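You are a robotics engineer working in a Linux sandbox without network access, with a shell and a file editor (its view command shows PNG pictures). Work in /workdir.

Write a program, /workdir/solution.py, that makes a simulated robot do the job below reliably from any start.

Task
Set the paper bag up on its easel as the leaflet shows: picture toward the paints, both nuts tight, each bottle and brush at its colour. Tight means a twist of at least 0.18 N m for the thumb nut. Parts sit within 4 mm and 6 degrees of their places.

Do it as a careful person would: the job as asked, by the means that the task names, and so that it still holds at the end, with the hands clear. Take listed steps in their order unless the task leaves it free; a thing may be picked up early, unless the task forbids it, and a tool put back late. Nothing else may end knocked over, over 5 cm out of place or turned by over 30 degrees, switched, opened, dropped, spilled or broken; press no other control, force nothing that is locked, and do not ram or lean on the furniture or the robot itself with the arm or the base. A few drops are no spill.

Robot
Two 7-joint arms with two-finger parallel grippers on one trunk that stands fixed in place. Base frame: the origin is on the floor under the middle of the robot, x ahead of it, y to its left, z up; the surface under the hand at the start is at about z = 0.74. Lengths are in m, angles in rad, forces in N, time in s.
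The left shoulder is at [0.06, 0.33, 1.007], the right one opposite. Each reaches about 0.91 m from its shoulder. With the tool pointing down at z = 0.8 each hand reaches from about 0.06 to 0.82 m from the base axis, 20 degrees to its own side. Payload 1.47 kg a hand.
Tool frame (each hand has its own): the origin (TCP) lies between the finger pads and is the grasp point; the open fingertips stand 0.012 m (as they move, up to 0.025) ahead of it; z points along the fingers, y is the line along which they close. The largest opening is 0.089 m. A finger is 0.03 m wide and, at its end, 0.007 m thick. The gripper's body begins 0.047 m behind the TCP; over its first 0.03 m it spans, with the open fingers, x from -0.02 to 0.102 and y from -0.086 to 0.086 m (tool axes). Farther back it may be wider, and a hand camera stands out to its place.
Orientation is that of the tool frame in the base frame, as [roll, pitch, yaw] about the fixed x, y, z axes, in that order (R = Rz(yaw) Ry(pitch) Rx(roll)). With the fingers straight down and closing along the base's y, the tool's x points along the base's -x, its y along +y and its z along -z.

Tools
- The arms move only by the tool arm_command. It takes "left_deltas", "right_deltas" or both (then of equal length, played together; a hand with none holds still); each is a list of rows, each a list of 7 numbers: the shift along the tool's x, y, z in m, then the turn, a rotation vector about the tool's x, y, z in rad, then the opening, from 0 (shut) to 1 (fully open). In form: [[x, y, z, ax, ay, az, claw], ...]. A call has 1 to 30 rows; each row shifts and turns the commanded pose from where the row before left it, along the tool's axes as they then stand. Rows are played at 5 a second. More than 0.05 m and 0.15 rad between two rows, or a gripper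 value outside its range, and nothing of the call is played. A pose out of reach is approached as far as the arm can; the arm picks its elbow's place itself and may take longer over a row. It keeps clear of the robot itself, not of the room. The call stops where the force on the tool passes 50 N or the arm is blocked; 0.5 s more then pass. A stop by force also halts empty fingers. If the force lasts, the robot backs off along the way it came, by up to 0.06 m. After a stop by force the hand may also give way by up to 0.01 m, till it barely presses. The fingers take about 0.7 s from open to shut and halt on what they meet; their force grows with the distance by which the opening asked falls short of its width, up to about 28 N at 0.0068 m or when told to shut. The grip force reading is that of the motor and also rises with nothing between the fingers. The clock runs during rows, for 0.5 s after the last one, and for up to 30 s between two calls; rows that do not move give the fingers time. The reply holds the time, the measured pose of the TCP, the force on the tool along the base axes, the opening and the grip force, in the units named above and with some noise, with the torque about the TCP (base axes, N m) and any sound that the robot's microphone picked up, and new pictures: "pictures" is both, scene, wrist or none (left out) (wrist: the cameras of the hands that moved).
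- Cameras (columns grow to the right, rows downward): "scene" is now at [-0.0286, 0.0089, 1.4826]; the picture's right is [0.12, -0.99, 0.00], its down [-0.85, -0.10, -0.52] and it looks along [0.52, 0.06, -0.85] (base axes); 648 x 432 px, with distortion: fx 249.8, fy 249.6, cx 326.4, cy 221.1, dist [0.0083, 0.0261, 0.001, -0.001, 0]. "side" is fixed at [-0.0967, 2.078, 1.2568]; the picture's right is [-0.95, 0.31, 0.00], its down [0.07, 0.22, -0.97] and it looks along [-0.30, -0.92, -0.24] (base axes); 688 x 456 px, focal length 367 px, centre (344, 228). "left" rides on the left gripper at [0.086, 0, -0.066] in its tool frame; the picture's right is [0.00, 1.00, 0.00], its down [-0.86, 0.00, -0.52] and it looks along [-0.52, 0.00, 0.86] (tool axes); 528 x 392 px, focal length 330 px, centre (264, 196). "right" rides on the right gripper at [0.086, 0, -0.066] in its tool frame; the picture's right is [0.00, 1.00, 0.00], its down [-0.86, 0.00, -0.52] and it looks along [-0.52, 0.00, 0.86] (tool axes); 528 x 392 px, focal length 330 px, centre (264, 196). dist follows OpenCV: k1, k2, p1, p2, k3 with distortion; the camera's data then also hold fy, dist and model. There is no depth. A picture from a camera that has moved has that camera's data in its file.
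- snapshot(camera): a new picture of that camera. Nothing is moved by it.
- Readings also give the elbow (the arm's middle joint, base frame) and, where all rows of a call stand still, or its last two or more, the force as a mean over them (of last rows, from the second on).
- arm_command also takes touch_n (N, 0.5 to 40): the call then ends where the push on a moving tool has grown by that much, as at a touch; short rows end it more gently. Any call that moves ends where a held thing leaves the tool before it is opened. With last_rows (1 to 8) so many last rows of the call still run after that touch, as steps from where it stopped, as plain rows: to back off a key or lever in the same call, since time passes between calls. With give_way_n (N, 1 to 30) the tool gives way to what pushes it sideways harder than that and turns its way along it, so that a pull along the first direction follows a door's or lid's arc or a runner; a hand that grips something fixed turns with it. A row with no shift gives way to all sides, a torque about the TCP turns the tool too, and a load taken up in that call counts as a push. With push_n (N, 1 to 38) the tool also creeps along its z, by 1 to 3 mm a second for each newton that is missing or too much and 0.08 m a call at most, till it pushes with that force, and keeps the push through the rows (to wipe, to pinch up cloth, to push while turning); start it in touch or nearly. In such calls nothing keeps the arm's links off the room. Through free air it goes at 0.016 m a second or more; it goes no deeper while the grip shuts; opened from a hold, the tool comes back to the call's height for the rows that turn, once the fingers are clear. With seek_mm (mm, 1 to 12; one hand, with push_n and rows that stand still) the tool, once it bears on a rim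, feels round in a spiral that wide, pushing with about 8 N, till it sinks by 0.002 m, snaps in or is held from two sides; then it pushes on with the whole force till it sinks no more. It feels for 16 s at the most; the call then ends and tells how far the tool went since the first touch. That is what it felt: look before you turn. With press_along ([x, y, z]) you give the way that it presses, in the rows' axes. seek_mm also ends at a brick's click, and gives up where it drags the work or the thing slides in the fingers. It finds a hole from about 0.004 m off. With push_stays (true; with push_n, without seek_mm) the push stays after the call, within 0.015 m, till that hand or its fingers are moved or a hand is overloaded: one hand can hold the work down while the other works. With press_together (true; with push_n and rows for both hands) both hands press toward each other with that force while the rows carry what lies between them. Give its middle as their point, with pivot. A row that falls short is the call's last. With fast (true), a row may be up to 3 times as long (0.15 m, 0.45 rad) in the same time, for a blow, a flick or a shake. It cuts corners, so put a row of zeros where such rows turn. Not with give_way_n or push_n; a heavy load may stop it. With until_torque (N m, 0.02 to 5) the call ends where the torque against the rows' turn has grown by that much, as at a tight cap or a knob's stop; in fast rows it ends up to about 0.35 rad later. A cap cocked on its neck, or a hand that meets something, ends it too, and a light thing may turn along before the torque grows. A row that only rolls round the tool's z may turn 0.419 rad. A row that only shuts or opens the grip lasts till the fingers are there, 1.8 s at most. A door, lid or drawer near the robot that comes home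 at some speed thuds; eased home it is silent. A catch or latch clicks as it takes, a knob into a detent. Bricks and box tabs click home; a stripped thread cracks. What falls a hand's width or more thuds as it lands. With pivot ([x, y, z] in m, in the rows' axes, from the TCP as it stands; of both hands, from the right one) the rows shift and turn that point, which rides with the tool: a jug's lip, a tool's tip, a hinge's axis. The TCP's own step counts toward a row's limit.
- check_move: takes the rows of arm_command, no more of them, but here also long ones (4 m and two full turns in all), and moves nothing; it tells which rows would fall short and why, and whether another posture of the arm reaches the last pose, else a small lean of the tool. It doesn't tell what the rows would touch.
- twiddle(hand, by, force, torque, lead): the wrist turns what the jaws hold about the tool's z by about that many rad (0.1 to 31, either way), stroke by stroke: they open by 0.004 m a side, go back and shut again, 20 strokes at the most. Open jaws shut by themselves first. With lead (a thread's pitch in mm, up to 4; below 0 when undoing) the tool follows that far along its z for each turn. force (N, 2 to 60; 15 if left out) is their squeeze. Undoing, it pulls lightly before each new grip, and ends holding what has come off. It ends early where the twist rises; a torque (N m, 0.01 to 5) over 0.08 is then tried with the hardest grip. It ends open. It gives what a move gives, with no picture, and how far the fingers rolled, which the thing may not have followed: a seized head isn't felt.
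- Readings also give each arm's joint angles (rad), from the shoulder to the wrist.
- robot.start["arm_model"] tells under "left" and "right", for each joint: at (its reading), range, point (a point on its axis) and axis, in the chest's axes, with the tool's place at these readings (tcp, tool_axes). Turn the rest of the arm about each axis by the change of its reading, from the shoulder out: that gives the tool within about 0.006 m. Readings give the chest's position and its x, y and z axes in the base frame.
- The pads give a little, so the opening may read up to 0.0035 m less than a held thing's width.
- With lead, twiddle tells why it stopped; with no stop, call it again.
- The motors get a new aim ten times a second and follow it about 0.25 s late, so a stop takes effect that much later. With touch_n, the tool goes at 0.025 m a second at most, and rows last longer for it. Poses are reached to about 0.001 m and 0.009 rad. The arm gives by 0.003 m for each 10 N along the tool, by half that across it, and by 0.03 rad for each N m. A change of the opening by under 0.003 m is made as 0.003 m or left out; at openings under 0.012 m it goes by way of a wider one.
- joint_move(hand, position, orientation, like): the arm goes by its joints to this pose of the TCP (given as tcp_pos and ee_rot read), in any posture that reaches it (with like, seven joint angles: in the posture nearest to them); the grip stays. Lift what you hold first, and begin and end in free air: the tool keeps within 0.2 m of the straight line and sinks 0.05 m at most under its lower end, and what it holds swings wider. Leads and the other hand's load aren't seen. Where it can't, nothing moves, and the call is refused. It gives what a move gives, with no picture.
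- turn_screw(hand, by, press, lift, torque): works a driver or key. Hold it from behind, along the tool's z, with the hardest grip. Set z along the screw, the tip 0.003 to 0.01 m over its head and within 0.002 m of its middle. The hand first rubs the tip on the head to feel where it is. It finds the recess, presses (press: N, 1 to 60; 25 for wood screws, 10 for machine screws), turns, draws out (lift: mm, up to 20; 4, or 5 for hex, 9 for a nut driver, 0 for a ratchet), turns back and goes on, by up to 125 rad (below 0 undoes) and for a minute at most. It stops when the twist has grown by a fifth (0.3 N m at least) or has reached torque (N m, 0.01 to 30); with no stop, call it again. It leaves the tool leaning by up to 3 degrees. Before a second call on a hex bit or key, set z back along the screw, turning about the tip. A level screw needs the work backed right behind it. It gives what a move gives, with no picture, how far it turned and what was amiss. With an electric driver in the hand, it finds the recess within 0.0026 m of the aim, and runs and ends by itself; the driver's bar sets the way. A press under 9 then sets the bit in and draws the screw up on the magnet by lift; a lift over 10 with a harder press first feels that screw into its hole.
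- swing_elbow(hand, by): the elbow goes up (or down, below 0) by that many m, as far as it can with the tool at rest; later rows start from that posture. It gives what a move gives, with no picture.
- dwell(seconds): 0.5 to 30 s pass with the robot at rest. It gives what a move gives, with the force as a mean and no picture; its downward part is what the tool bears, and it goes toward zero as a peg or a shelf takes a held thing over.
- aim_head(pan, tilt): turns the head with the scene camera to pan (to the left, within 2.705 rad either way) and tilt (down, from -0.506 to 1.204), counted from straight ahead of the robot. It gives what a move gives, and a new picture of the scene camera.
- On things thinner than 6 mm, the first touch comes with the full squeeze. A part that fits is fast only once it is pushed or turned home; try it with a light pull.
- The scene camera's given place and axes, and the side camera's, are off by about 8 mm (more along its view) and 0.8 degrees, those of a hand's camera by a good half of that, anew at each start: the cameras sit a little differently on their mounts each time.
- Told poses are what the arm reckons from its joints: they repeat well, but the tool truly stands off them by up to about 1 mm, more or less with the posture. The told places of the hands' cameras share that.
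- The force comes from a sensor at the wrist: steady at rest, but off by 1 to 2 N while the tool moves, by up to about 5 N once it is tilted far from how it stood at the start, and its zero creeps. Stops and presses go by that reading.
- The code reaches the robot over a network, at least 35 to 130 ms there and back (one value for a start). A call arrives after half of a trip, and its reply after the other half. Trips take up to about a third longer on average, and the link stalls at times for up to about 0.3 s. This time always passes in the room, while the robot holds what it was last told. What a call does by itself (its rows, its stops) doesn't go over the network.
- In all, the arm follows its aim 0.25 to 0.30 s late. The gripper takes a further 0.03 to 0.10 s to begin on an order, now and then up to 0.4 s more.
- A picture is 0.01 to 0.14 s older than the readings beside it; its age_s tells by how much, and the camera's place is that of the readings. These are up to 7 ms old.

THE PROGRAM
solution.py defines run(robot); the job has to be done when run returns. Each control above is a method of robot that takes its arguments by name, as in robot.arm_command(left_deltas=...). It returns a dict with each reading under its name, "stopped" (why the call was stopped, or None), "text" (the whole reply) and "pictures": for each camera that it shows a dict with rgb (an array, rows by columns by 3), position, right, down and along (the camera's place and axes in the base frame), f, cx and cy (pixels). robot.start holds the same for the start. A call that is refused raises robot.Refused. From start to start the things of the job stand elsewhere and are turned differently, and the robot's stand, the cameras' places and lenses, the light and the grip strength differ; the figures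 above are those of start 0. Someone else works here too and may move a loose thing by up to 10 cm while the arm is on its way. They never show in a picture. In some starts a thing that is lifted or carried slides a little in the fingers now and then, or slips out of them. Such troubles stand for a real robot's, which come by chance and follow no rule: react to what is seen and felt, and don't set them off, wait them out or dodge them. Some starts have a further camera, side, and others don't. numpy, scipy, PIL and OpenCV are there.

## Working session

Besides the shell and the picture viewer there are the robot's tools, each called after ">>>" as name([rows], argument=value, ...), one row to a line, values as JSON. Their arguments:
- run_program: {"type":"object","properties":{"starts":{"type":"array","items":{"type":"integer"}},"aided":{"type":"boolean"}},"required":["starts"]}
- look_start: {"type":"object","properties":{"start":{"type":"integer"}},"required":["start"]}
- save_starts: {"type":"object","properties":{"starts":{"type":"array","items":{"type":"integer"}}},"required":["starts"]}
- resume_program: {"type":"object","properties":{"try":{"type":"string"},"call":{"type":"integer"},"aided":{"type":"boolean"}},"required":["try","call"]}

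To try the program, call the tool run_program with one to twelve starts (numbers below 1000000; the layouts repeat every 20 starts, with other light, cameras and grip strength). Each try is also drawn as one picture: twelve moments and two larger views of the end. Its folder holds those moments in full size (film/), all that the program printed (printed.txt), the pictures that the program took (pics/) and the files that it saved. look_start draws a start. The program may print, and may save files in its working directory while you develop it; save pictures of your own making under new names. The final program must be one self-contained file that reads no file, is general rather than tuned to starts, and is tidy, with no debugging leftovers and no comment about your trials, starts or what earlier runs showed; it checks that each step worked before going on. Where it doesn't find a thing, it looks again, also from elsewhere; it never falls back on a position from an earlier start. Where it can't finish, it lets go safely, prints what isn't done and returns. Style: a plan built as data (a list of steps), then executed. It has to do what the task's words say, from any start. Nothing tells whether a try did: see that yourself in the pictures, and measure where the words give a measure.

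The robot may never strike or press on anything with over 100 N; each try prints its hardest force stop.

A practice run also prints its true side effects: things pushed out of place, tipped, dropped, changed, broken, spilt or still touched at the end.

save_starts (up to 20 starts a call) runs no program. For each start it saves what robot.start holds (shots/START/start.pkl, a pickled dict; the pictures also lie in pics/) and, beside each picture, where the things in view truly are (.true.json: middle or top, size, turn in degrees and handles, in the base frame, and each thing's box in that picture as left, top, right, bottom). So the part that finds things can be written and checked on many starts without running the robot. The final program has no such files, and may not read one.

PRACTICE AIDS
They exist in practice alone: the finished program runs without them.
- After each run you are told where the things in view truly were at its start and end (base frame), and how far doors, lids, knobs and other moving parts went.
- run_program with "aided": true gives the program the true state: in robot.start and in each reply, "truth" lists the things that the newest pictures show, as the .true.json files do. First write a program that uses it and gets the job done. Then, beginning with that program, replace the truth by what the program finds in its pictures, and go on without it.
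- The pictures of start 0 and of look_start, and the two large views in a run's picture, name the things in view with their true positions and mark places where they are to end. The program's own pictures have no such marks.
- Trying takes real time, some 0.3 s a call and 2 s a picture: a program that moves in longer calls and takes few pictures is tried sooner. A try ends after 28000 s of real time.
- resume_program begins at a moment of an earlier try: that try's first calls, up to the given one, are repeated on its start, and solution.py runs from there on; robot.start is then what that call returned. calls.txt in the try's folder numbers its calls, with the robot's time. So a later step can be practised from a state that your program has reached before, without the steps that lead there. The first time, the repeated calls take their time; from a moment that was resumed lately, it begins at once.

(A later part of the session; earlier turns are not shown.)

```bash
cd /workdir && cat src/c_vision.py src/d_arm.py
```

```text
# -------------------------------------------------------------------- vision

PLAIN = 0.2, 0.3


def ramp(values, low, high):
    return np.clip((values - low) / (high - low), 0, 1)


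class View:
    """One picture, with where it was taken from and what of the robot stood in it."""

    def __init__(self, picture, mount, blinds=()):
        self.rgb, self.focal = picture['rgb'], picture['f']
        self.centre = np.array([picture['cx'], picture['cy']]) - 0.5
        if 'dist' in picture:
            def lens(fy):
                return np.array([[self.focal, 0, self.centre[0]], [0, fy, self.centre[1]], [0, 0, 1]])
            self.rgb = cv2.undistort(self.rgb, lens(picture.get('fy', self.focal)), np.array(picture['dist']),
                                     None, lens(self.focal))
        axes = np.column_stack([picture['right'], picture['down'], picture['along']])
        self.told = twist([*np.multiply(picture['position'], 1000), *Rotation.from_matrix(axes).as_rotvec(True)])
        self.mount, self.local, self.blinds = mount, EYE, list(blinds)
        self.size, self.explained = np.array(self.rgb.shape[1::-1]), np.zeros(self.rgb.shape[:2], bool)

    @property
    def camera(self):
        return self.told @ self.mount.local @ self.local

    def pixels(self, local):
        return self.centre + self.focal * local[..., :2] / np.maximum(local[..., 2:], 1)

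    def project(self, points):
        return self.pixels(carry(inv(self.camera), points))

    def inside(self, pixels, border=3):
        return ((pixels > border) & (pixels < self.size - 1 - border)).all(-1)

    def index(self, pixels):
        cells = np.clip(pixels + 0.5, 0, self.size - 1).astype(int)
        return cells[..., 1], cells[..., 0]

    def depth(self, bodies):
        """Picture of the depth at which the given bodies or the robot block the sight."""
        size = self.size // 4
        grid = np.mgrid[:size[1], :size[0]][::-1].reshape(2, -1).T * 4 + 1.5
        eye = self.camera[:3, 3]
        depth = entry(planes_of(self.blinds + list(bodies)), eye, eye + self.rays(grid))
        return cv2.resize(np.minimum(depth, 9999).reshape(size[::-1]).astype(np.float32), tuple(self.size),
                          interpolation=cv2.INTER_NEAREST)

    def without(self, bodies):
        """A copy in which the edges and the wood of the given bodies count for nothing."""
        rest, known = copy(self), np.zeros(self.size[::-1], np.uint8)
        for body in bodies:
            known[self.index(self.pixels(edge_offsets(body, self, bodies, 1).local))] = 1
        rest.explained = cv2.dilate(known, np.ones((5, 5))) > 0
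        rest.ridges = [np.where(rest.explained, np.minimum(ridges, plain), ridges) for ridges, plain in zip(self.ridges, PLAIN)]
        wood = self.depth(body for body in bodies if body.shape is not BOARD) < 9999
        rest.colours = {**self.colours, 'pine': np.where(wood, np.minimum(self.colours['pine'], 0), self.colours['pine'])}
        return rest

    def rays(self, pixels):
        return rotate(self.camera, np.concatenate([(pixels - self.centre) / self.focal, np.ones_like(pixels[..., :1])], -1))

    def segments(self):
        """The ends of the straight edges in the picture that are not explained."""
        detector = cv2.createLineSegmentDetector(quant=1.2)
        found = [detector.detect(np.ascontiguousarray(self.rgb[..., channel]))[0] for channel in (0, 2)]
        ends = np.vstack([np.zeros((0, 1, 4))] + [each for each in found if each is not None]).reshape(-1, 2, 2)
        along = self.index(np.linspace(ends[:, 0], ends[:, 1], 9))
        fresh = (~self.explained & (self.depth([]) == 9999))[along].mean(0) * norm(ends[:, 0] - ends[:, 1], axis=1)
        return ends[np.argsort(-fresh)[:min(90, (fresh > 22).sum())]]

    @cached_property
    def slopes(self):
        """Colour gradients along the columns and the rows, relative to the brightness there."""
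        smooth = cv2.GaussianBlur(self.rgb.astype(np.float32), (0, 0), 0.7)
        level = cv2.GaussianBlur(smooth.mean(2), (0, 0), 2.5)[..., None] + 35
        return [cv2.Sobel(smooth, -1, *order) / 8 / level for order in ((1, 0), (0, 1))]

    @cached_property
    def ridges(self):
        """For sharp and for rough matching: how well each pixel lies on an edge of each of 8 directions."""
        sharp = []
        for angle in np.arange(8) * np.pi / 8:
            cos, sin = np.float32(np.cos(angle)), np.float32(np.sin(angle))
            across = norm(self.slopes[1] * cos - self.slopes[0] * sin, axis=2)
            along = norm(self.slopes[0] * cos + self.slopes[1] * sin, axis=2)
            strength = np.maximum(across - along, 0)
            sharp.append(strength / (strength + 0.06))
        rough = [cv2.GaussianBlur(cv2.dilate(layer, np.ones((3, 3))), (0, 0), 2) for layer in sharp]
        return np.array(sharp, np.float16), np.array(rough, np.float16)

    @cached_property
    def colours(self):
        """For each colour of the kit: a picture that is 1 where it shows and -1 where it does not."""
        hue, sat, value = cv2.split(cv2.cvtColor(cv2.blur(self.rgb, (2, 2), anchor=(0, 0)).astype(np.float32),
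                                                 cv2.COLOR_RGB2HSV))
        light = value / np.percentile(value, 80)

        def tint(middle, width, least):
            off = np.abs((hue - middle + 180) % 360 - 180)
            return ramp(off, width + 4, width - 4) * ramp(sat, least - 0.06, least + 0.06) * ramp(light, 0.08, 0.16)

        dark = ramp(light, 0.42, 0.3) * ramp(sat, 0.5, 0.35)
        shown = {'teal': tint(183, 22, 0.35), 'ochre': tint(39, 9, 0.72), 'blue': tint(222, 20, 0.45),
                 'red': tint(2, 14, 0.55), 'green': tint(135, 35, 0.3),
                 'black': dark, 'white': ramp(sat, 0.22, 0.14) * ramp(light, 0.4, 0.7),
                 'pine': tint(35, 10, 0.25) * (0.5 + 0.25 * ramp(light, 0.9, 1.1))}
        return {name: (2 * share - 1).astype(np.float16) for name, share in shown.items()}


def drawn_edges(edges, to_camera, view):
    """Points in the camera's frame, pixels, steps in the picture, and which samples face the camera."""
    local = carry(to_camera, edges[:, :3])
    eye = inv(to_camera)[..., None, :3, 3] - edges[:, :3]
    one, other = dot(eye, edges[:, 6:9]) > 0, dot(eye, edges[:, 9:12]) > 0
    pixels = view.pixels(local)
    steps = view.pixels(local + rotate(to_camera, edges[:, 3:6])) - pixels
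    shown = np.where(edges[:, 12] > 0, one != other, one | other) & (local[..., 2] > 20) & view.inside(pixels)
    return local, pixels, steps, shown


def bearing(steps):
    return np.round(np.arctan2(steps[..., 1], steps[..., 0]) * 8 / np.pi).astype(int) % 8


def match(shape, poses, sights, rough):
    """How well the shape at each pose explains the edges and colours in the (view, depth) pairs."""
    score = np.zeros(len(poses))
    thin = max(1, len(shape.edges) // (250 if rough else 600)) | 1
    for view, depth in sights:
        to_camera = inv(view.camera) @ poses
        local, pixels, steps, shown = drawn_edges(shape.edges[::thin], to_camera, view)
        cells = view.index(pixels)
        fit = view.ridges[rough][(bearing(steps), *cells)] - PLAIN[rough]
        score += thin * dot(fit * (shown & (local[..., 2] < depth[cells] + 4)), np.minimum(norm(steps, axis=-1), 9))
        for colour, skin in shape.skins:
            local = carry(to_camera, skin[:, :3])
            pixels, ahead = view.pixels(local), np.maximum(local[..., 2], 40)
            cells = view.index(pixels)
            area = np.maximum(-dot(rotate(to_camera, skin[:, 3:6]), local), 0) * skin[:, 6] * view.focal ** 2 / ahead ** 3
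            score += 0.04 * dot(area * (view.inside(pixels) & (ahead < depth[cells] + 4)), view.colours[colour][cells])
    return score


def lines_in_space(sights):
    """The ends of the straight edges that two pictures may have in common, and how well all pictures show them."""
    ends = [np.zeros((0, 2, 3))]
    for (one, ours), (other, theirs) in combinations([(view, view.segments()) for view, _ in sights], 2):
        eye, rays = one.camera[:3, 3], one.rays(ours)
        normals = unit(np.cross(*np.swapaxes(other.rays(theirs), 0, 1)))
        with np.errstate(all='ignore'):
            depths = (normals @ (other.camera[:3, 3] - eye))[:, None, None] / np.einsum('mi,nki->mnk', normals, rays)
        points = eye + np.nan_to_num(depths).clip(0, 9999)[..., None] * rays
        middles = other.project(points.mean(2))
        shared = dot(middles - theirs[:, None, 0], middles - theirs[:, None, 1]) < 0
        ends.append(points[shared & ((depths > 100) & (depths < 800)).all(-1)])
    ends = np.concatenate(ends)
    support = np.zeros(len(ends))
    for view, depth in sights:
        local = carry(inv(view.camera), np.linspace(ends[:, 0], ends[:, 1], 12))
        pixels = view.pixels(local)
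        cells, steps = view.index(pixels), pixels[-1] - pixels[0]
        shown = view.inside(pixels) & (local[..., 2] < depth[cells] + 4)
        support += ((view.ridges[1][(bearing(steps), *cells)] - PLAIN[1]) * shown).mean(0) * norm(steps, axis=1).clip(0, 90)
    return ends, support


def climb(shape, pose, frame, spread, sights, rounds=8):
    """The best matching pose near the given one; spread tells how far it may be off along frame's axes."""
    spread = np.asarray(spread, float)
    mean, scatter = np.zeros(6), np.eye(6)
    for k in range(rounds):
        trials = np.vstack([np.zeros(6), mean, RANDOM.multivariate_normal(mean, scatter, 240 if k else 480)])
        poses = frame @ twist(trials * spread) @ inv(frame) @ pose
        scores = match(shape, poses, sights, rough=k < rounds / 2)
        order = np.argsort(-scores + 0.004 * abs(scores.max()) * dot(trials, trials))
        elite = trials[order[:16]]
        mean, scatter = elite[:8].mean(0), 0.8 * np.cov(elite.T) + 0.2 * scatter
    return poses[order[0]], scores[order[0]]


def edge_offsets(body, view, blockers, reach):
    """Visible edge samples of a body, with how far off and how strong the picture's nearest edge is."""
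    local, pixels, steps, shown = drawn_edges(body.shape.edges, inv(view.camera) @ body.pose, view)
    eye = view.camera[:3, 3]
    points = carry(body.pose, body.shape.edges[shown, :3])
    solids = np.concatenate([planes_of(blockers) + [0, 0, 0, 0.8], planes_of(view.blinds) - [0, 0, 0, 1]])
    free = entry(solids, eye, points) > 1 - 1.5 / norm(points - eye, axis=1)
    local, pixels, steps = local[shown][free], pixels[shown][free], steps[shown][free]
    if not len(local):
        return SimpleNamespace(local=local, normal=pixels, **dict.fromkeys(('offset', 'length', 'strength'), np.zeros(0)))
    along = unit(steps)
    normal = along[:, ::-1] * [1, -1]
    offsets = np.arange(-reach - 0.5, reach + 0.6, 0.5)
    slope = 0
    for side in (-1, 0, 1):
        spots = (pixels + side * along)[:, None] + offsets[:, None] * normal[:, None]
        parts = [cv2.remap(layer, spots.astype(np.float32), None, cv2.INTER_CUBIC) for layer in view.slopes]
        slope = slope + (parts[0] * normal[:, :1, None] + parts[1] * normal[:, 1:, None]) / 3
    profile = norm(slope, axis=2)
    left, middle, right = profile[:, :-2], profile[:, 1:-1], profile[:, 2:]
    worth = ((middle >= left) & (middle > right)) * middle / (middle + 0.05) * np.exp(-(offsets[1:-1] / reach) ** 2)
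    best = np.arange(len(local)), worth.argmax(1)
    fine = (left[best] - right[best]) / np.minimum(left[best] - 2 * middle[best] + right[best], -1e-9) / 4
    return SimpleNamespace(local=local, normal=normal, offset=offsets[1:-1][best[1]] + np.clip(fine, -0.3, 0.3),
                           length=np.minimum(norm(steps, axis=1), 6),
                           strength=(worth[best] > 0) * ramp(middle[best], 0.012, 0.06))


def agreement(body, views, bodies, rival=None):
    """The share of the body's visible edges that the pictures show, and their length in pixels.

    With a rival pose, only those edges count that tell the two poses apart.
    """
    shown, length = 0, 0
    for view in views:
        edges = edge_offsets(body, view, bodies, 2)
        edges.length = edges.length * ~view.explained[view.index(view.pixels(edges.local))]
        if rival is not None:
            moved = view.pixels(carry(inv(view.camera) @ rival @ inv(body.pose) @ view.camera, edges.local))
            edges.length = edges.length * ramp(abs(dot(moved - view.pixels(edges.local), edges.normal)), 1, 2.5)
        shown += edges.length @ (np.minimum(3 * edges.strength, 1) * np.exp(-(edges.offset / 1.1) ** 2))
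        length += edges.length.sum()
    return shown / max(length, 1), length


def adjust(views, bodies, free, blockers=(), loose=(), reaches=(3, 3, 2, 2, 1.5, 1.5)):
    """Least squares fit of the bodies' edges to the pictures.

    free maps the bodies that may move to a frame and to how far they may be off along its axes;
    loose maps views and camera mounts to how far they may be off.  Returns each one's covariance.
    """
    loose = dict(loose)
    slots = {thing: slice(6 * k, 6 * k + 6) for k, thing in enumerate([*free, *loose])}
    starts = {body: (body.local, inv(body.pose) @ frame) for body, (frame, _) in free.items()}
    prior = np.concatenate([spread for _, spread in free.values()] + list(loose.values())).astype(float) ** -2
    state = np.concatenate([np.zeros(6 * len(free))] + [untwist(thing.local) for thing in loose])
    solids = list(dict.fromkeys([*bodies, *blockers]))
    for reach in reaches:
        slopes, offsets, weights = [], [], []
        for view, body in product(views, bodies):
            edges = edge_offsets(body, view, solids, reach)
            depth = edges.local[:, 2:]
            pull = np.c_[edges.normal, -dot(edges.normal, edges.local[:, :2] / depth)] * view.focal / depth
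            slope = np.zeros((len(pull), len(state)))
            for thing in (body, body.parent, view, view.mount):
                if thing in slots:
                    to_frame = inv(thing.pose @ starts[thing][1]) @ view.camera if thing in free else EYE
                    lever, way = carry(to_frame, edges.local), rotate(to_frame, pull if thing in free else -pull)
                    slope[:, slots[thing]] = np.c_[way, np.radians(np.cross(lever, way))]
            slopes.append(slope)
            offsets.append(edges.offset)
            weights.append(edges.strength * edges.length / 4)
        slope, offset, weight = np.vstack(slopes), np.concatenate(offsets), np.concatenate(weights)
        step = np.zeros(len(state))
        for scale in (reach, reach / 2, reach / 3):
            trusted = slope.T * weight / (1 + ((offset - slope @ step) / scale) ** 2) ** 2
            covariance = inv(trusted @ slope + np.diag(prior))
            step = covariance @ (trusted @ offset - prior * state)
        state += step
        for thing, slot in slots.items():
            local, frame = starts.get(thing, (EYE, EYE))
            thing.local = local @ frame @ twist(state[slot]) @ inv(frame)
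< truncated lines 267-299 >
...(Z, change[:3, 2])
    roll = heading(twist([0, 0, 0, *-swing]) @ change) + 360 * laps
    count = int(max(norm(change[:3, 3]) / pace, np.hypot(norm(swing), roll) / sweep)) + 1
    shares = np.arange(1, count + 1)[:, None] / count
    return start @ twist(shares * [*change[:3, 3], *swing]) @ twist(shares * [0, 0, 0, 0, 0, roll])


class Arm:
    """One arm: its readings, the pose it was last told, and a model of what it can reach."""

    def __init__(self, robot, side):
        self.robot, self.side, self.sign = robot, side, 1 if side == 'left' else -1
        start, model = robot.start, robot.start['arm_model'][side]
        self.points = 1000 * (np.array(model['point']) @ start['chest axes'] + start['chest position'])
        self.axes = unit(np.array(model['axis']) @ start['chest axes'])
        self.rest, self.ranges, self.shoulder = np.degrees(model['at']), np.degrees(model['range']), self.points[1]
        self.mount, self.held, self.parked, self.dropped = Body(None, EYE), None, False, False
        self.read(start)
        self.home = self.pose
        self.aim, self.sag, self.jaws, self.grasp = self.pose, np.zeros(3), self.opening, 0

    def read(self, reply):
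        def value(name):
            return np.array(reply[f'{self.side}_{name}'], float)
        self.pose = twist([*1000 * value('tcp_pos'), *Rotation.from_euler('xyz', value('ee_rot')).as_rotvec(True)])
        self.opening, self.elbow = min(1000 * float(value('opening')), WIDE_OPEN), 1000 * value('elbow')
        self.force, self.joints = value('wrist_force'), np.degrees(value('joint angles'))
        self.roll = self.joints[6]

    def bodies(self):
        """The hand, the forearm, the upper arm and its stand, as they are now."""
        limbs = [Body(hand(round(self.opening)).shape, self.pose)]
        for a, b in pairwise([carry(self.pose, -HAND_LENGTH * Z)[0], self.elbow, self.shoulder, self.shoulder - 300 * Z]):
            slant = unit(np.cross(Z, a - b) + 1e-6 * X) * angle_between(Z, a - b)
            limbs.append(Body(Shape([box(span(130), span(130), (-50, norm(a - b)), drawn=False)]), twist([*b, *slant])))
        return limbs

    def posture(self, tools):
        """With the elbow up: the reach left over, the last joint's angle, the wrist's bend, elbow and wrist."""
        along = tools[..., :3, 2]
        hub = tools[..., :3, 3] - HAND_LENGTH * along
        fore = unit(hub - self.shoulder) - 0.3 * Z
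        for _ in range(3):
            out = unit(fore - along * dot(fore, along)[..., None])
            wrist = hub - WRIST_OFFSET * out
            line = unit(wrist - self.shoulder)
            length = np.clip(norm(wrist - self.shoulder, axis=-1, keepdims=True), 60, UPPER_ARM + FOREARM - 1)
            ahead = (UPPER_ARM ** 2 - FOREARM ** 2 + length ** 2) / (2 * length)
            up = unit(Z - line * line[..., 2:])
            elbow = self.shoulder + ahead * line + np.sqrt(np.maximum(UPPER_ARM ** 2 - ahead ** 2, 0)) * up
            inward = np.cross(np.cross(up, line), unit(wrist - elbow))
            fore = unit(unit(wrist - elbow) + 0.226 * inward)
        roll = self.sign * np.degrees(np.arctan2(dot(out, tools[..., :3, 1]), dot(out, tools[..., :3, 0])))
        bend = angle_between(fore, along) * np.where(dot(out, inward) < 0.35, 1, -1)
        return SimpleNamespace(slack=UPPER_ARM + FOREARM - norm(wrist - self.shoulder, axis=-1), roll=roll, bend=bend,
                               elbow=elbow, wrist=wrist, hub=hub)

    def strain(self, tools):
        """A cost for how awkward each pose is; infinite where it is out of reach."""
        at = self.posture(tools)
        fit = (at.slack > 6) & (at.slack < 505) & (at.bend > 10) & (at.bend < 150) & (abs(at.roll) < 166)
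        for point, pillar in product((at.wrist, at.hub, tools[..., :3, 3]), (0 * X, self.shoulder * [1, -1, 0])):
            fit &= norm((point - pillar)[..., :2], axis=-1) > 190
        tilt = angle_between(tools[..., :3, 2], -Z)
        cost = (25 / np.maximum(at.slack, 1) + ramp(at.slack, 440, 505) + 2 * ramp(at.bend, 35, 10)
                + ramp(abs(at.roll), 135, 166) + ramp(self.sign * tools[..., 1, 3], 0, -300) + tilt / 80 + (tilt / 55) ** 2)
        return np.where(fit, cost, np.inf)

    def clearance(self, tools, planes):
        """How far hand, forearm and load keep from the solids."""
        at = self.posture(tools)
        forearm = at.wrist[:, None] + np.linspace(0, 1, 6)[:, None] * (at.elbow - at.wrist)[:, None]
        least = np.minimum(hand_clearance(tools, max(self.opening, self.jaws), planes),
                           clearance(forearm, np.full(6, 62), planes))
        if self.held:
            rims = carry(tools @ self.held.local, self.held.shape.rims[::2])
            rims[:, ::2, 2] -= self.held.slide
            least = np.minimum(least, clearance(rims, np.zeros(rims.shape[1]), planes))
        return least

    def rows(self, poses):
        steps = untwist(inv([self.aim, *poses[:-1]]) @ poses)
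        return np.c_[steps[:, :3] / 1000, np.radians(steps[:, 3:]), np.full(len(steps), self.jaws / WIDE_OPEN)].tolist()

    def links(self, joints):
        """The joints' points and axes, and the tool's pose, at these angles."""
        turns = twist(np.c_[np.zeros((7, 3)), self.axes * (joints - self.rest)[:, None]])
        turns[:, :3, 3] = self.points - rotate(turns, self.points[:, None])[:, 0]
        moves = np.array(list(accumulate(turns, np.matmul)))
        return carry(moves, self.points[:, None])[:, 0], rotate(moves, self.axes[:, None])[:, 0], moves[6] @ self.home

    def nudge(self, joints, goal, free=1):
        """The least move of the free joints that brings the tool to a pose nearby."""
        points, axes, tool = self.links(joints)
        rates = np.r_[np.radians(np.cross(axes, tool[:3, 3] - points)).T, axes.T] * free
        move = np.linalg.pinv(rates) @ np.r_[(goal - tool)[:3, 3], untwist(goal @ inv(tool))[3:]]
        return joints + move * 15 / max(abs(move).max(), 15)

    def allows(self, joints):
        return ((joints > 0.98 * self.ranges[:, 0]) & (joints < 0.98 * self.ranges[:, 1])).all()

    def unwound(self, joints, planes):
        """The joints for the same pose with the elbow up and the upper arm untwisted, if the way to them is clear."""
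        tool = self.links(joints)[2]
        ahead = self.posture(tool).wrist - self.shoulder
        like = np.r_[-self.sign * np.degrees(np.arctan2(ahead[1], ahead[0])), 0, 0, joints[3:]]
        for _ in range(16):
            like = self.nudge(like, tool, np.arange(7) != 2)
        tools = np.array([self.links(each)[2] for each in np.linspace(joints, like, 7)])
        room, strayed = self.clearance(tools, planes), norm(untwist(inv(tool) @ tools), axis=1)
        if room.min() > min(12, room[0] - 2) and strayed.max() < 50 and strayed[-1] < 1 and self.allows(like):
            return like
        return None

    def unwind(self, planes):
        """Takes back the twist that the upper arm gathers as the arm moves about."""
        like = self.unwound(self.joints, planes)
        if like is not None:
            with suppress(self.robot.Refused):
                return self.read(self.robot.joint_move(
                    hand=self.side, position=(self.aim[:3, 3] / 1000).tolist(), like=np.radians(like).tolist(),
                    orientation=Rotation.from_matrix(self.aim[:3, :3]).as_euler('xyz').tolist()))
        self.read(self.robot.swing_elbow(hand=self.side, by=0.3))
        self.aim = self.pose

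    def stretches(self, poses, planes):
        """Cuts a way where the arm has to unwind.  Gives nothing if a joint or the elbow would not get through."""
        joints, pieces, elbows = self.joints, [[]], []
        for a, b in pairwise([self.aim, *poses]):
            like = self.unwound(joints, planes) if abs(joints[2]) > 45 and len(pieces[-1]) > 2 else None
            if like is not None:
                joints = like
                pieces.append([])
            for pose in between(a, b, 15, 4):
                joints = self.nudge(joints, pose)
            if not self.allows(joints) and self.allows(self.joints) or abs(joints[2]) > max(80, abs(self.joints[2]) + 20):
                return []
            pieces[-1].append(b)
            elbows.append(self.links(joints)[0][3:4])
        room = clearance(np.array(elbows), np.array([ELBOW_SIZE]), planes)
        return pieces if room.min() > min(10, room[0] - 2) else []

    def reaches(self, poses):
        some = np.array(poses)[::-1][::len(poses) // 28 + 1][::-1]
        return 'fall short' not in self.robot.check_move(**{f'{self.side}_deltas': self.rows(some)})['text']

    def play(self, poses, **until):
        """Moves through the poses, one row each.  Returns whether the touch or torque asked for ended it."""
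        self.parked = False
        for first in range(0, len(poses), 30):
            some = np.array(poses[first:first + 30])
            way, was_off = [self.aim, *some], untwist(inv(self.pose) @ self.aim)
            reply = self.robot.arm_command(**{f'{self.side}_deltas': self.rows(some)}, **until)
            self.read(reply)
            self.aim, why = some[-1], reply['stopped'] or ''
            off = untwist(inv(self.pose) @ self.aim) - was_off
            short = not why and (norm(off[:3]) > 6 or norm(off[3:]) > 2.5 or 'out of reach' in reply['text'])
            if 'now the measured' in reply['text'] or 'out of reach' in reply['text']:
                self.aim = self.pose
            elif why:
                passed = np.concatenate([between(a, b, 0.2, 0.5) for a, b in pairwise(way)])
                self.aim = passed[norm(untwist(inv(self.pose) @ passed), axis=1).argmin()]
            if self.held and self.jaws == 0 and ('left the tool' in why or self.opening < max(self.grasp - 4, 1)):
                part, self.held, self.dropped = self.held, None, True
                part.lose()
                raise Trouble(f'the {part.name} slipped out of the fingers')
            if short:
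                raise Trouble(f'the {self.side} hand fell short of its aim')
            if until and ('changed by as much' in why or 'torque grew' in why):
                return True
            if why and 'left the tool' not in why:
                raise Trouble(why)
        return False

    def glide(self, goal, pace=20, tip=(0, 0, 0), **until):
        """Goes straight to goal through free air.  A turn too small for the arm is left out, but tip still arrives."""
        if norm(untwist(inv(self.pose) @ goal)[3:]) < 0.45:
            goal = shift(*(carry(goal, tip) - carry(self.pose, tip))[0] + (self.pose - self.aim)[:3, 3]) @ self.aim
        touched = self.play(between(self.aim, shift(*self.sag) @ goal, pace, min(pace, 7)), **until)
        if not touched:
            self.sag = (self.sag + (self.aim - self.pose)[:3, 3]) / 2
        return touched

    def rise(self, height, pace, **until):
        """Goes straight up, or down, from its aim, whatever bends the arm meanwhile."""
        return self.play(between(self.aim, shift(z=height) @ self.aim, pace, 9), **until)

    def grip(self, opening):
        self.jaws = min(opening, WIDE_OPEN)
        self.play([self.aim])

    @staticmethod
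    def detours(start, goal):
        """Lists of poses by way of which the hand may go from start to goal, the plainest first."""
        top = max(start[2, 3], goal[2, 3])
        over = [[shift(-pull, 0, top + rise - end[2, 3]) @ end for end in (start, goal)]
                for pull, rise in sorted(product((0, 70, 150), (0, 25, 60, 110, 170, 240)), key=sum)]
        anyhow = [[shift(*RANDOM.normal((-60, 0, 60), 70)) @ end for end in (start, goal)] for _ in range(60)]
        return [[], *over, *anyhow]

    @staticmethod
    def low_detours(start, goal):
        """Such lists for a hand that stays low and rises only beside its goal."""
        besides = [shift(*aside) @ goal for reach in (0, 160, 280, 400) for aside in ring(reach, 8 if reach else 1)]
        return [[raised(start, lift), raised(beside, start[2, 3] + lift - goal[2, 3]), beside]
                for lift in (0, 35, 80) if start[2, 3] + lift < goal[2, 3] for beside in besides]

    def routes(self, goal, planes, risk):
        """Yields clear ways to goal as lists of (from, to, laps); if a risk is given, those with the least first."""
        start, roll, detours = self.aim, self.roll, self.detours(self.aim, goal)
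        if risk:
            detours = sorted(detours + self.low_detours(start, goal), key=lambda detour: sum(
                risk(between(a, b, 20, 8)) for a, b in pairwise([start, *detour, goal])))
        at_ends = self.clearance(np.array([start, goal]), planes)
        for detour, laps in product(detours, (0, 1, -1)):
            corners = [start, *detour, goal]
            legs = [(a, b, laps * (k == len(detour) // 2)) for k, (a, b) in enumerate(pairwise(corners))]
            poses = np.concatenate([start[None]] + [between(a, b, 12, 4, extra) for a, b, extra in legs])
            at = self.posture(poses)
            rolls = np.unwrap(at.roll, period=360)
            rolls += 360 * np.round((roll - rolls[0]) / 360)
            if (abs(rolls).max() > max(167, abs(rolls[0]) + 2) or abs(rolls[-1]) > 180
                    or at.slack.min() < min(4, at.slack[0] - 1) or at.slack.max() > max(515, at.slack[0] + 1)
                    or at.bend.min() < min(5, at.bend[0] - 1)):
                continue
            gone = np.r_[0, np.cumsum(norm(np.diff(poses[:, :3, 3], axis=0), axis=1))]
            needed = np.minimum(at_ends[0] + 0.2 * gone, at_ends[1] + 0.2 * (gone[-1] - gone)).clip(None, 20) - 1.5
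            if all((self.clearance(poses[k::3], planes) >= needed[k::3]).all() for k in range(min(3, len(poses)))):
                yield legs

    def travel(self, goal, planes, risk=None):
        """Goes to goal on a way that keeps clear of the solids."""
        pace = 20 if self.held else 45
        for twisted in (30, 8):
            if abs(self.joints[2]) > twisted:
                self.unwind(planes)
            for legs in islice(self.routes(goal, planes, risk), 4):
                pieces = self.stretches([pose for a, b, laps in legs for pose in [*between(a, b, pace, 8, laps), b]] + [goal], planes)
                if pieces and self.reaches(pieces[0]):
                    return self.follow(pieces, planes)
        raise NoWay(f'the {self.side} hand has no clear way')

    def follow(self, pieces, planes):
        self.play(pieces[0])
        for piece in pieces[1:]:
            self.unwind(planes)
            if not self.reaches(piece):
                raise NoWay(f'the {self.side} hand cannot go on')
            self.play(piece)
        self.forget_drift(0.25)

    def forget_drift(self, share):
        """Takes this share of the gap between aim and pose for drift of the aim, and the rest for sag."""
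        self.aim = self.pose @ twist((1 - share) * untwist(inv(self.pose) @ self.aim))
        self.sag = (self.aim - self.pose)[:3, 3]
```

```bash
cd /workdir && cat src/e_see.py
```

```text
# ------------------------------------------------------ finding the things

VIEW_PLAY = (0.7, 0.7, 0.7, 0.07, 0.07, 0.07)
MOUNT_PLAY = (4, 4, 7, 0.5, 0.5, 0.5)
LOOKS = np.array([turn(Z, way) @ turn(Y, -tilt) @ DOWN @ turn(Z, roll)
                  for tilt in (0, 18, 36, 54, 72) for way in ALL_ROUND[:12 if tilt else 1] for roll in ALL_ROUND])


class Scene:
    """What is known of the table, and the means to find out more."""

    def __init__(self, robot):
        self.robot = robot
        self.left, self.right = self.arms = Arm(robot, 'left'), Arm(robot, 'right')
        self.head_mount = Body(None, EYE)
        self.parts = kit()
        self.base, self.board = Body(BASE), Body(BOARD)
        self.racks, self.table = Body(RACKS, EYE, self.board), Body(TABLE, EYE, self.board)
        self.keep_out = [Body(shape, EYE, self.board) for shape in [UNSURVEYED, *KEEP_OUT]]
        self.views = {}

    def other(self, arm):
        return self.left if arm is self.right else self.right

    def things(self, but=None):
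        """All bodies that are known and can be seen."""
        found = [part for part in self.parts.values() if part.local is not None and part is not but]
        return [self.base, self.racks, self.board, *found]

    def obstacles(self, arm):
        if self.board.local is None:
            return planes_of([Body(UNKNOWN_ROOM, EYE), *self.other(arm).bodies()])
        lost = [Body(Shape([box(span(size + 40), span(size + 40), (0, size + 40), drawn=False)]),
                     shift(*part.last_seen[:2], self.board.pose[2, 3]))
                for part in self.parts.values() if part.local is None and part.last_seen is not None for size in [part.kind.size[2]]]
        return planes_of([*self.things(arm.held), *lost, self.table, *self.keep_out, *self.other(arm).bodies()])

    def photo(self, arm=None):
        """A new picture from an arm's camera, or from the head."""
        camera = arm.side if arm else 'scene'
        picture = self.robot.snapshot(camera=camera)['pictures'][camera]
        blinds = [body for each in self.arms for body in each.bodies()[:1 if each is arm else 2]]
        return View(picture, arm.mount if arm else self.head_mount, blinds)

    def park(self, arm):
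        """Takes the arm out of the way, and the other one first if that hems it in."""
        try:
            self.stand_aside(arm)
        except NoWay:
            self.stand_aside(self.other(arm))
            self.stand_aside(arm)

    def stand_aside(self, arm):
        if not arm.parked:
            poses = np.array([shift(x, arm.sign * y, 1120) @ turn(Z, yaw) @ DOWN
                              for x, y in ((330, 410), (330, 470), (300, 540)) for yaw in ALL_ROUND])
            self.go_to_best(arm, poses, abs(arm.posture(poses).roll - arm.roll) / 60 - abs(poses[:, 1, 3]) / 100)
            if not arm.held and arm.jaws < WIDE_OPEN:
                arm.grip(WIDE_OPEN)
            arm.parked = True

    def move(self, arm, goal):
        """Takes the arm to goal, and the other one out of its way if need be.  A load is kept low and off the table's edge."""
        def risk(tools):
            x, y, height = carry(inv(self.board.pose) @ tools @ arm.held.local, arm.held.shape.middle)[:, 0].T
            return (height + 40) @ (1 + 3 * ramp(x, -40, -200) + ramp(x, 100, 200) + ramp(abs(y), 350, 500))

        other = self.other(arm)
        if arm.clearance(goal[None], planes_of(other.bodies()))[0] < 15:
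            self.park(other)
        try:
            arm.travel(goal, self.obstacles(arm), arm.held and risk)
        except NoWay:
            if other.parked:
                raise
            self.park(other)
            arm.travel(goal, self.obstacles(arm), arm.held and risk)

    def back_off(self, arm, goals):
        """Goes straight toward that one of the goals to which the way is clearest."""
        planes = self.obstacles(arm)
        ways = [between(arm.aim, goal, 10, 5) for goal in goals]
        ways = [way[:max(1, np.argmin(np.r_[arm.posture(way).slack > 4, False]))] for way in ways]
        arm.play(max(ways, key=lambda way: np.minimum(arm.clearance(way, planes), 3).mean() + len(way) / 8))

    def get_clear(self, arm):
        """Draws the hand off whatever it touches, and out of the space in which a lost part may stand."""
        room = arm.clearance(arm.pose[None], self.obstacles(arm))[0]
        if room < 5:
            length = 40 - min(room, 0)
            away = shift(*40 * unit(arm.pose[:3, 3] - self.other(arm).pose[:3, 3])) @ arm.aim
            self.back_off(arm, [raised(arm.aim, length), arm.aim @ shift(z=-length), away])

    def go_to_best(self, arm, poses, costs, planes=None, accept=lambda pose: True):
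        """Goes to the cheapest of the poses that is clear and can be reached."""
        planes = self.obstacles(arm) if planes is None else planes
        costs = costs + arm.strain(poses)
        order = np.argsort(costs)[:min(1200, np.isfinite(costs).sum())]
        fit = (pose for pose in poses[order] if accept(pose) and arm.clearance(pose[None], planes)[0] > 22)
        for pose in islice(fit, 5):
            with suppress(NoWay):
                return arm.travel(pose, planes)
        raise NoWay(f'the {arm.side} hand finds no place to go to')

    def look(self, arm, target, distance, along, yaw=None, planes=None, past=()):
        """A picture of target from about that distance and along about that direction, past the given things."""
        aims = np.array([shift(*-reach * unit(np.array([aside, 0, 1]))) for reach in (distance, 1.25 * distance)
                         for aside in (0, 0.3, -0.3)])
        cameras = (shift(*target) @ LOOKS @ LENS @ shift(*-inv(LENS)[:3, :3] @ LENS[:3, 3]))[:, None] @ aims
        off_middle = np.tile([0, 0.5, 0.5, 0.7, 1.2, 1.2], len(LOOKS))
        cameras = cameras.reshape(-1, 4, 4)
        tools = cameras @ inv(LENS)
        costs = (off_middle + (angle_between(target - cameras[:, :3, 3], along) / 18) ** 2
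                 + norm(tools[:, :3, 3] - arm.pose[:3, 3], axis=1) / 400)
        if yaw is None:
            costs += abs(arm.posture(tools).roll - arm.roll) / 120
        else:
            costs += (angle_between(tools[:, :3, 1], rotate(turn(Z, yaw), Y)) / 30) ** 2
        blinds = planes_of([*self.other(arm).bodies(), *past]) - [0, 0, 0, 10]
        blinds = blinds[gaps(blinds, target[None])[0] > 0]
        self.go_to_best(arm, tools, costs, planes, lambda tool: entry(blinds, (tool @ LENS)[:3, 3], target[None])[0] > 1)
        return self.photo(arm)

    def look_over(self, arm, spot, distance, yaw, slant):
        """A picture of a spot on the board with the hand turned by yaw and the sight slanting from the upright."""
        yaw = arm.sign * yaw + heading(self.board.pose)
        along = rotate(turn(Z, yaw) @ turn(Y, -slant), -Z)
        return self.look(arm, carry(self.board.pose, (*spot, BASE_TOP))[0], distance, along, yaw)

    def find_easel(self):
        """Finds the base roughly from the head, or else from the hands."""
        def glances():
            yield self.photo()
            for arm in self.arms:
                self.park(arm)
            for pan, tilt in ((0, 0.95), (0.3, 0.8), (-0.3, 0.8)):
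                self.robot.aim_head(pan=pan, tilt=tilt)
                yield self.photo()
            for arm in self.arms:
                yield self.look(arm, np.array([560, arm.sign * 80, TABLE_HEIGHT]), 450, X - 2 * Z)
                self.park(arm)
        for view in glances():
            fit, pose = spot_base(view)
            if fit > 0.7:
                self.base.put(pose)
                self.board.put(pose)
                return
        raise Trouble('the base is nowhere to be seen')

    def survey(self, side):
        """Learns from several views of the base how this hand's camera sits, then looks over its half of the board."""
        arm = getattr(self, side)
        self.park(self.other(arm))
        first, views = not self.views, []
        for yaw, slant in ((0, 38), (90, 12), (180, 0), (270, 32)):
            view = self.look_over(arm, (0, 0), 270, yaw, slant)
            if first and not views:
                fit, pose = spot_base(view)
                if fit < 0.6:
                    raise Trouble('the base is not where the head saw it')
                self.base.put(pose)
                self.board.put(pose)
            seen, _ = climb(BASE, self.base.pose, self.base.pose, (6, 6, 5, 0.5, 0.5, 0.8), [(view, view.depth([]))], 12)
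            view.local = inv(view.camera) @ self.base.pose @ inv(seen) @ view.camera
            views.append(view)
        spread = (10, 10, 0.3, 0.05, 0.05, 2) if first else (0.5, 0.5, 0.2, 0.02, 0.02, 0.1)
        adjust(views, [self.base], {self.base: (self.base.pose, spread)},
               loose={arm.mount: MOUNT_PLAY, **dict.fromkeys(views, VIEW_PLAY)})
        if agreement(self.base, views, [self.base])[0] < 0.5:
            raise Trouble(f'the {side} camera does not make out the base')
        self.base.put(levelled(self.base.pose))
        if first:
            self.board.put(self.base.pose)
        views += [self.look_over(arm, (-60, arm.sign * 290), 340, yaw, slant) for yaw, slant in ((270, 5), (90, 25), (20, 38))]
        self.views[side] = views

    def take_stock(self):
        """Finds the board and every part in the survey's pictures."""
        views = [view for side in self.views.values() for view in side]
        sights = [(view, view.depth([self.base])) for view in views]
        for spread in (3, 40):
            pose, _ = climb(RACKS, self.board.pose, self.board.pose, (spread, spread, 0, 0, 0, spread / 6), sights)
            self.board.put(pose)
            adjust(views, [self.board, self.racks], {self.board: (pose, (2, 2, 0.01, 0.01, 0.01, 0.3))}, [self.base])
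            if agreement(self.racks, views, self.things())[0] > 0.35:
                break
        missing = [part for part in sorted(self.parts.values(), key=lambda part: not part.racks) if not self.search(part, views)]
        for part in missing:
            with suppress(Trouble):
                self.find(part)
        self.keep_out = [body for body in self.keep_out if body.shape is not UNSURVEYED]

    def headroom(self, points, but):
        """How far each point is above what is under it."""
        share = entry(planes_of([self.table, *self.things(but)]), self.board.pose[:3, 3] + 1e7 * Z, points.reshape(-1, 3))
        return ((np.minimum(share, 1.0001) - 1) * 1e7).reshape(points.shape[:-1])

    def resting(self, part, poses):
        """The poses, raised or lowered until the part rests on what is under it."""
        room = self.headroom(carry(poses, part.shape.rims[::len(part.shape.rims) // 60 + 1]), part).min(1)
        return twist(room[:, None] * [0, 0, -1, 0, 0, 0]) @ poses

    def likely_spots(self, part, sights):
        """The places on the table at which the pictures agree best on the part's colour."""
        ground = carry(self.board.pose, np.mgrid[-232:190:6, -640:465:6, :1].reshape(3, -1).T)
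        ground[:, 2] -= self.headroom(ground, part)
        points = np.vstack([ground + height * Z for height in (5, 13, 24, 40, 60)])
        votes = np.zeros(len(points))
        for view, depth in sights:
            local = carry(inv(view.camera), points)
            pixels = view.pixels(local)
            cells = view.index(pixels)
            shown = cv2.blur(view.colours[part.kind.colour].astype(np.float32), (5, 5))
            votes += shown[cells] * (view.inside(pixels) & (local[:, 2] < depth[cells]) & (local[:, 2] > 30))
        for twin in self.things(part):
            if twin.shape is part.shape:
                votes[gaps(twin.planes, points).min(-1) < 8] = 0
        for _ in range(4):
            spot = points[votes.argmax()]
            if votes.max() > 0.3:
                yield spot
            votes[norm((points - spot)[:, :2], axis=1) < 30] = 0

    @staticmethod
    def nearest(sights, points):
        """The few sights that show these points best."""
        def size(sight):
            view, depth = sight
            local = carry(inv(view.camera), points)
            pixels = view.pixels(local)
            shown = view.inside(pixels) & (local[:, 2] > 30) & (local[:, 2] < depth[view.index(pixels)] + 4)
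            return (shown / norm(local, axis=1)).sum()
        return sorted(filter(size, sights), key=size)[-4:]

    def in_work_area(self, points):
        return gaps(Body(WORK_AREA, self.board.pose).planes, points).min(-1) < 0

    def seeds(self, part, sights):
        """Yields batches of poses to try: resting where the part's colour shows, and along straight edges."""
        def turned(count):
            return twist(RANDOM.uniform(0, 360, (count, 1)) * [0, 0, 0, 0, 0, 1]) @ RANDOM.choice(part.kind.rests, count)

        def placed(turns, points, spot):
            turns[:, :3, 3] = spot - rotate(turns, points[:, None])[:, 0]
            return turns

        for spot in self.likely_spots(part, sights) if part.kind is not upright() else []:
            yield self.resting(part, placed(turned(1200), RANDOM.choice(part.shape.rims, (1200, 2)).mean(1), spot))
        if part.kind.size.max() > 120:
            ends, support = lines_in_space(sights)
            support *= self.in_work_area(ends).all(1)
            for _ in range(12):
                if support.max(initial=0) > 0:
                    a, b = ends[support.argmax()]
                    way, turns, edges = unit(b - a), turned(8000), RANDOM.choice(part.shape.edges, 8000)
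                    along = unit(rotate(turns, edges[:, None, 3:6])[:, 0])
                    along *= np.sign(along @ way + 1e-9)[:, None]
                    near = np.argsort(-along @ way + RANDOM.uniform(0, 0.2, 8000))[:1000]
                    swing = unit(np.cross(along, way)) * angle_between(along, way)[:, None]
                    yield placed((twist(np.c_[0 * swing, swing]) @ turns)[near], edges[near, :3], (a + b) / 2)
                    support *= (norm(np.cross(ends - a, way), axis=-1) > 10).any(1)

    def guesses(self, part, sights):
        """The poses in which the part best fits the pictures, the best first."""
        size = part.kind.size
        spread = np.r_[3 + size / 15, 700 / np.maximum(np.roll(size, 1), np.roll(size, 2)).clip(50, None)]
        slides = twist(np.linspace(-0.5, 0.5, 41)[:, None] * np.r_[size * (size == size.max()), 0, 0, 0])

        def best_of(poses):
            scores = match(part.shape, poses, sights, rough=True) - 1e5 * ~self.in_work_area(carry(poses, part.shape.middle)[:, 0])
            return poses[scores.argmax()], scores.max()

        def polished(pose):
            return climb(part.shape, pose, pose @ shift(*part.shape.middle), spread,
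                         self.nearest(sights, carry(pose, part.shape.rims)) or sights, 10)

        starts = sorted(map(best_of, self.seeds(part, sights)), key=lambda guess: -guess[1])[:6]
        for pose, score in sorted((polished(pose) for pose, _ in starts), key=lambda guess: -guess[1])[:3]:
            rivals = [polished(best_of(pose @ alike @ slides)[0]) for alike in (EYE, *part.kind.lookalikes)]
            yield max([(pose, score), *rivals], key=lambda guess: guess[1])

    def shows(self, part, pose, frame, spread, sights):
        """Fits the part near this pose and keeps it there if the pictures show it."""
        views = [view for view, _ in self.nearest(sights, carry(pose, part.shape.rims))]
        part.put(pose)
        if views:
            adjust(views, [part], {part: (frame, spread)}, self.things())
        share, length = agreement(part, views, self.things())
        if share < 0.55 or length < 80:
            part.put(None)
        return part.local is not None

    def homes(self, part):
        """The poses in which a rack or the easel would hold the part."""
        return [self.board.pose @ rack for rack in part.racks] + [self.base.pose @ part.place] * (part.last_seen is not None)

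    def at_home(self, part):
        return any(norm(untwist(inv(home) @ part.pose)) < 8 for home in self.homes(part))

    def search(self, part, views):
        """Looks for the part in these pictures: in the racks and on the easel first, then anywhere and lying anyhow."""
        others = self.things(part)
        sights = [(view.without(others), view.depth(others)) for view in views]
        part.put(None)
        for home in self.homes(part):
            middle = carry(home, part.shape.middle)[0]
            taken = any(other.shape is not BOARD and norm(other.middle - middle) < 20 for other in others)
            if not taken and self.shows(part, home, home, (1, 1, 0.3, 1, 1, 1.5), sights):
                return True
        for pose, score in self.guesses(part, sights) if sights else []:
            frame = shift(*carry(pose, part.shape.middle)[0])
            if score > part.kind.size.max() / 2 and self.shows(part, pose, frame, (3, 3, 3, 6, 6, 6), sights):
                self.square_up(part)
                gap = gaps(planes_of([self.table, *others]), carry(part.pose, part.shape.edges[:, :3])).min()
                if abs(gap) < 6 and all(norm(part.middle - spot) > 8 for spot in part.mistaken):
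                    self.lay_down(part, raised(part.pose, -gap * (gap < 3)))
                    return True
                part.put(None)
        return False

    @staticmethod
    def lay_down(part, pose):
        """Takes the part to be at this pose; a round one with its x axis as far down as may be."""
        axis = pose[:3, 2]
        slant = turn(Z, np.degrees(np.arctan2(axis[1], axis[0]))) @ turn(Y, angle_between(axis, Z))
        part.put(shift(*pose[:3, 3]) @ slant if part.kind.round else pose)

    def square_up(self, part):
        """Takes a part that stands all but level as level, and one that has no top as right side up."""
        middle = part.shape.middle
        if part.kind.flips and part.pose[2, 2] < -0.45:
            part.put(part.pose @ shift(*middle) @ turn(Y, 180) @ shift(*-middle))
        level = levelled(part.pose @ shift(*middle)) @ shift(*-middle)
        if norm(carry(level, part.shape.corners) - carry(part.pose, part.shape.corners), axis=1).max() < 1.8:
            part.put(level, part.parent)

    def look_twice(self, point, distance, aside):
        """Pictures of a point from above and from both sides, with the nearer hand."""
        arm, views = min(self.arms, key=lambda arm: norm(arm.shoulder - point) + 1000 * bool(arm.held)), []
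        self.park(self.other(arm))
        for along in (0.15 * X - Z + 0.4 * aside, 0.15 * X - Z - 0.4 * aside):
            with suppress(NoWay):
                views.append(self.look(arm, point, distance, along))
        return views

    def find(self, part):
        """Looks about for a part until it is found: where it was last seen, and then all over the table."""
        spots = [(x, y) for y in (0, -280, 280, -500) for x in (-100, 100)]
        if part.last_seen is not None:
            here = carry(inv(self.board.pose), part.last_seen)[0, :2]
            spots = [here] + sorted(spots, key=lambda spot: norm(spot - here))
        views, distance = [], 310 + part.kind.size[2] / 2
        for arm in self.arms:
            self.get_clear(arm)
        for spot in spots:
            aside = rotate(turn(Z, RANDOM.uniform(40, 140)), X)
            views += self.look_twice(carry(self.board.pose, (*spot, 20))[0], distance, aside)
            self.follow_base(views[-2:])
            if self.search(part, views[-6:]) and part.kind.lookalikes and not self.at_home(part):
                views += self.look_twice(part.middle, distance - 80, rotate(turn(Z, 90), aside))
                self.search(part, views[-4:])
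            if part.local is not None:
                return
        part.mistaken = []
        raise Trouble(f'the {part.name} is nowhere to be seen')

    def follow_base(self, views):
        """Finds the base anew if the pictures do not show it where it was.  Returns whether it has moved."""
        known, (share, length) = self.base.local, agreement(self.base, views, self.things())
        if share > 0.5 or length < 300:
            return False
        sights = [(view, view.depth([self.racks, *(arm.held for arm in self.arms if arm.held)])) for view in views]
        for start in chain([known], (pose for fit, pose in map(spot_base, views) if fit > 0.5)):
            start = raised(start, known[2, 3] - start[2, 3])
            self.base.put(climb(BASE, start, start, (6, 6, 0, 0, 0, 1.5), sights, 12)[0])
            if agreement(self.base, views, self.things())[0] > max(share + 0.15, 0.45):
                return True
        self.base.put(known)
        return False

    def gauge(self, part, views, frame, spread, wide=None):
        """Fits the part and the easel together, so that the cameras' errors drop out.

        spread tells how far the part may be off along frame's axes.  A pose as far off as wide
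        is taken instead if the pictures clearly show it.  Returns whether the part shows.
        """
        posts = [each for each in self.parts.values() if each.seated and each is not part and each.kind in (upright(), bar())]
        things, loose = self.things(), dict.fromkeys(views, VIEW_PLAY)
        known = {body: body.local for body in (self.base, *posts, part)}

        def fit(pose=None):
            for body, local in known.items():
                body.local = local
            if pose is not None:
                part.put(pose, part.parent)
            free = {self.base: (self.base.pose, (0.7, 0.7, 0.1, 0.01, 0.01, 0.2)),
                    **{each: (each.pose, (0.25, 0.25, 0.1, 0.2, 0.2, 0.3)) for each in posts}, part: (frame, spread)}
            adjust(views, list(known), free, things, loose)
            return part.pose

        def rating(pose, rival):
            part.put(pose, part.parent)
            return agreement(part, views, things, rival)

        def evidence(pose):
            share, length = rating(pose, pose @ shift(z=5))
            return (share - 0.4) * length

        best = fit()
        if self.follow_base(views):
            known[self.base] = self.base.local
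            best = fit()
        if wide is not None:
            far, _ = climb(part.shape, best, frame, wide, [(view, view.depth(self.things(part))) for view in views], 12)
            far = fit(max((far @ shift(z=z) for z in np.arange(-3 * wide[2], 3 * wide[2], 1.2)), key=evidence))
            (share, length), (rival_share, _) = rating(far, best), rating(best, far)
            best = far if length > 40 and share > max(rival_share + 0.15, 0.5) else fit()
        share, length = rating(best, None)
        return share > 0.55 and length > 40

    def resight(self, part, view):
        """Whether the part still shows where it was known to be; if so, its pose is refined."""
        before, parent = part.pose, part.parent
        if self.gauge(part, [view], shift(*part.middle), (0.8, 0.8, 0.3, 0.3, 0.3, 0.6), (4, 4, 0.3, 0.5, 0.5, 3)):
            self.square_up(part)
            return True
        part.put(before, parent)
        return False
```

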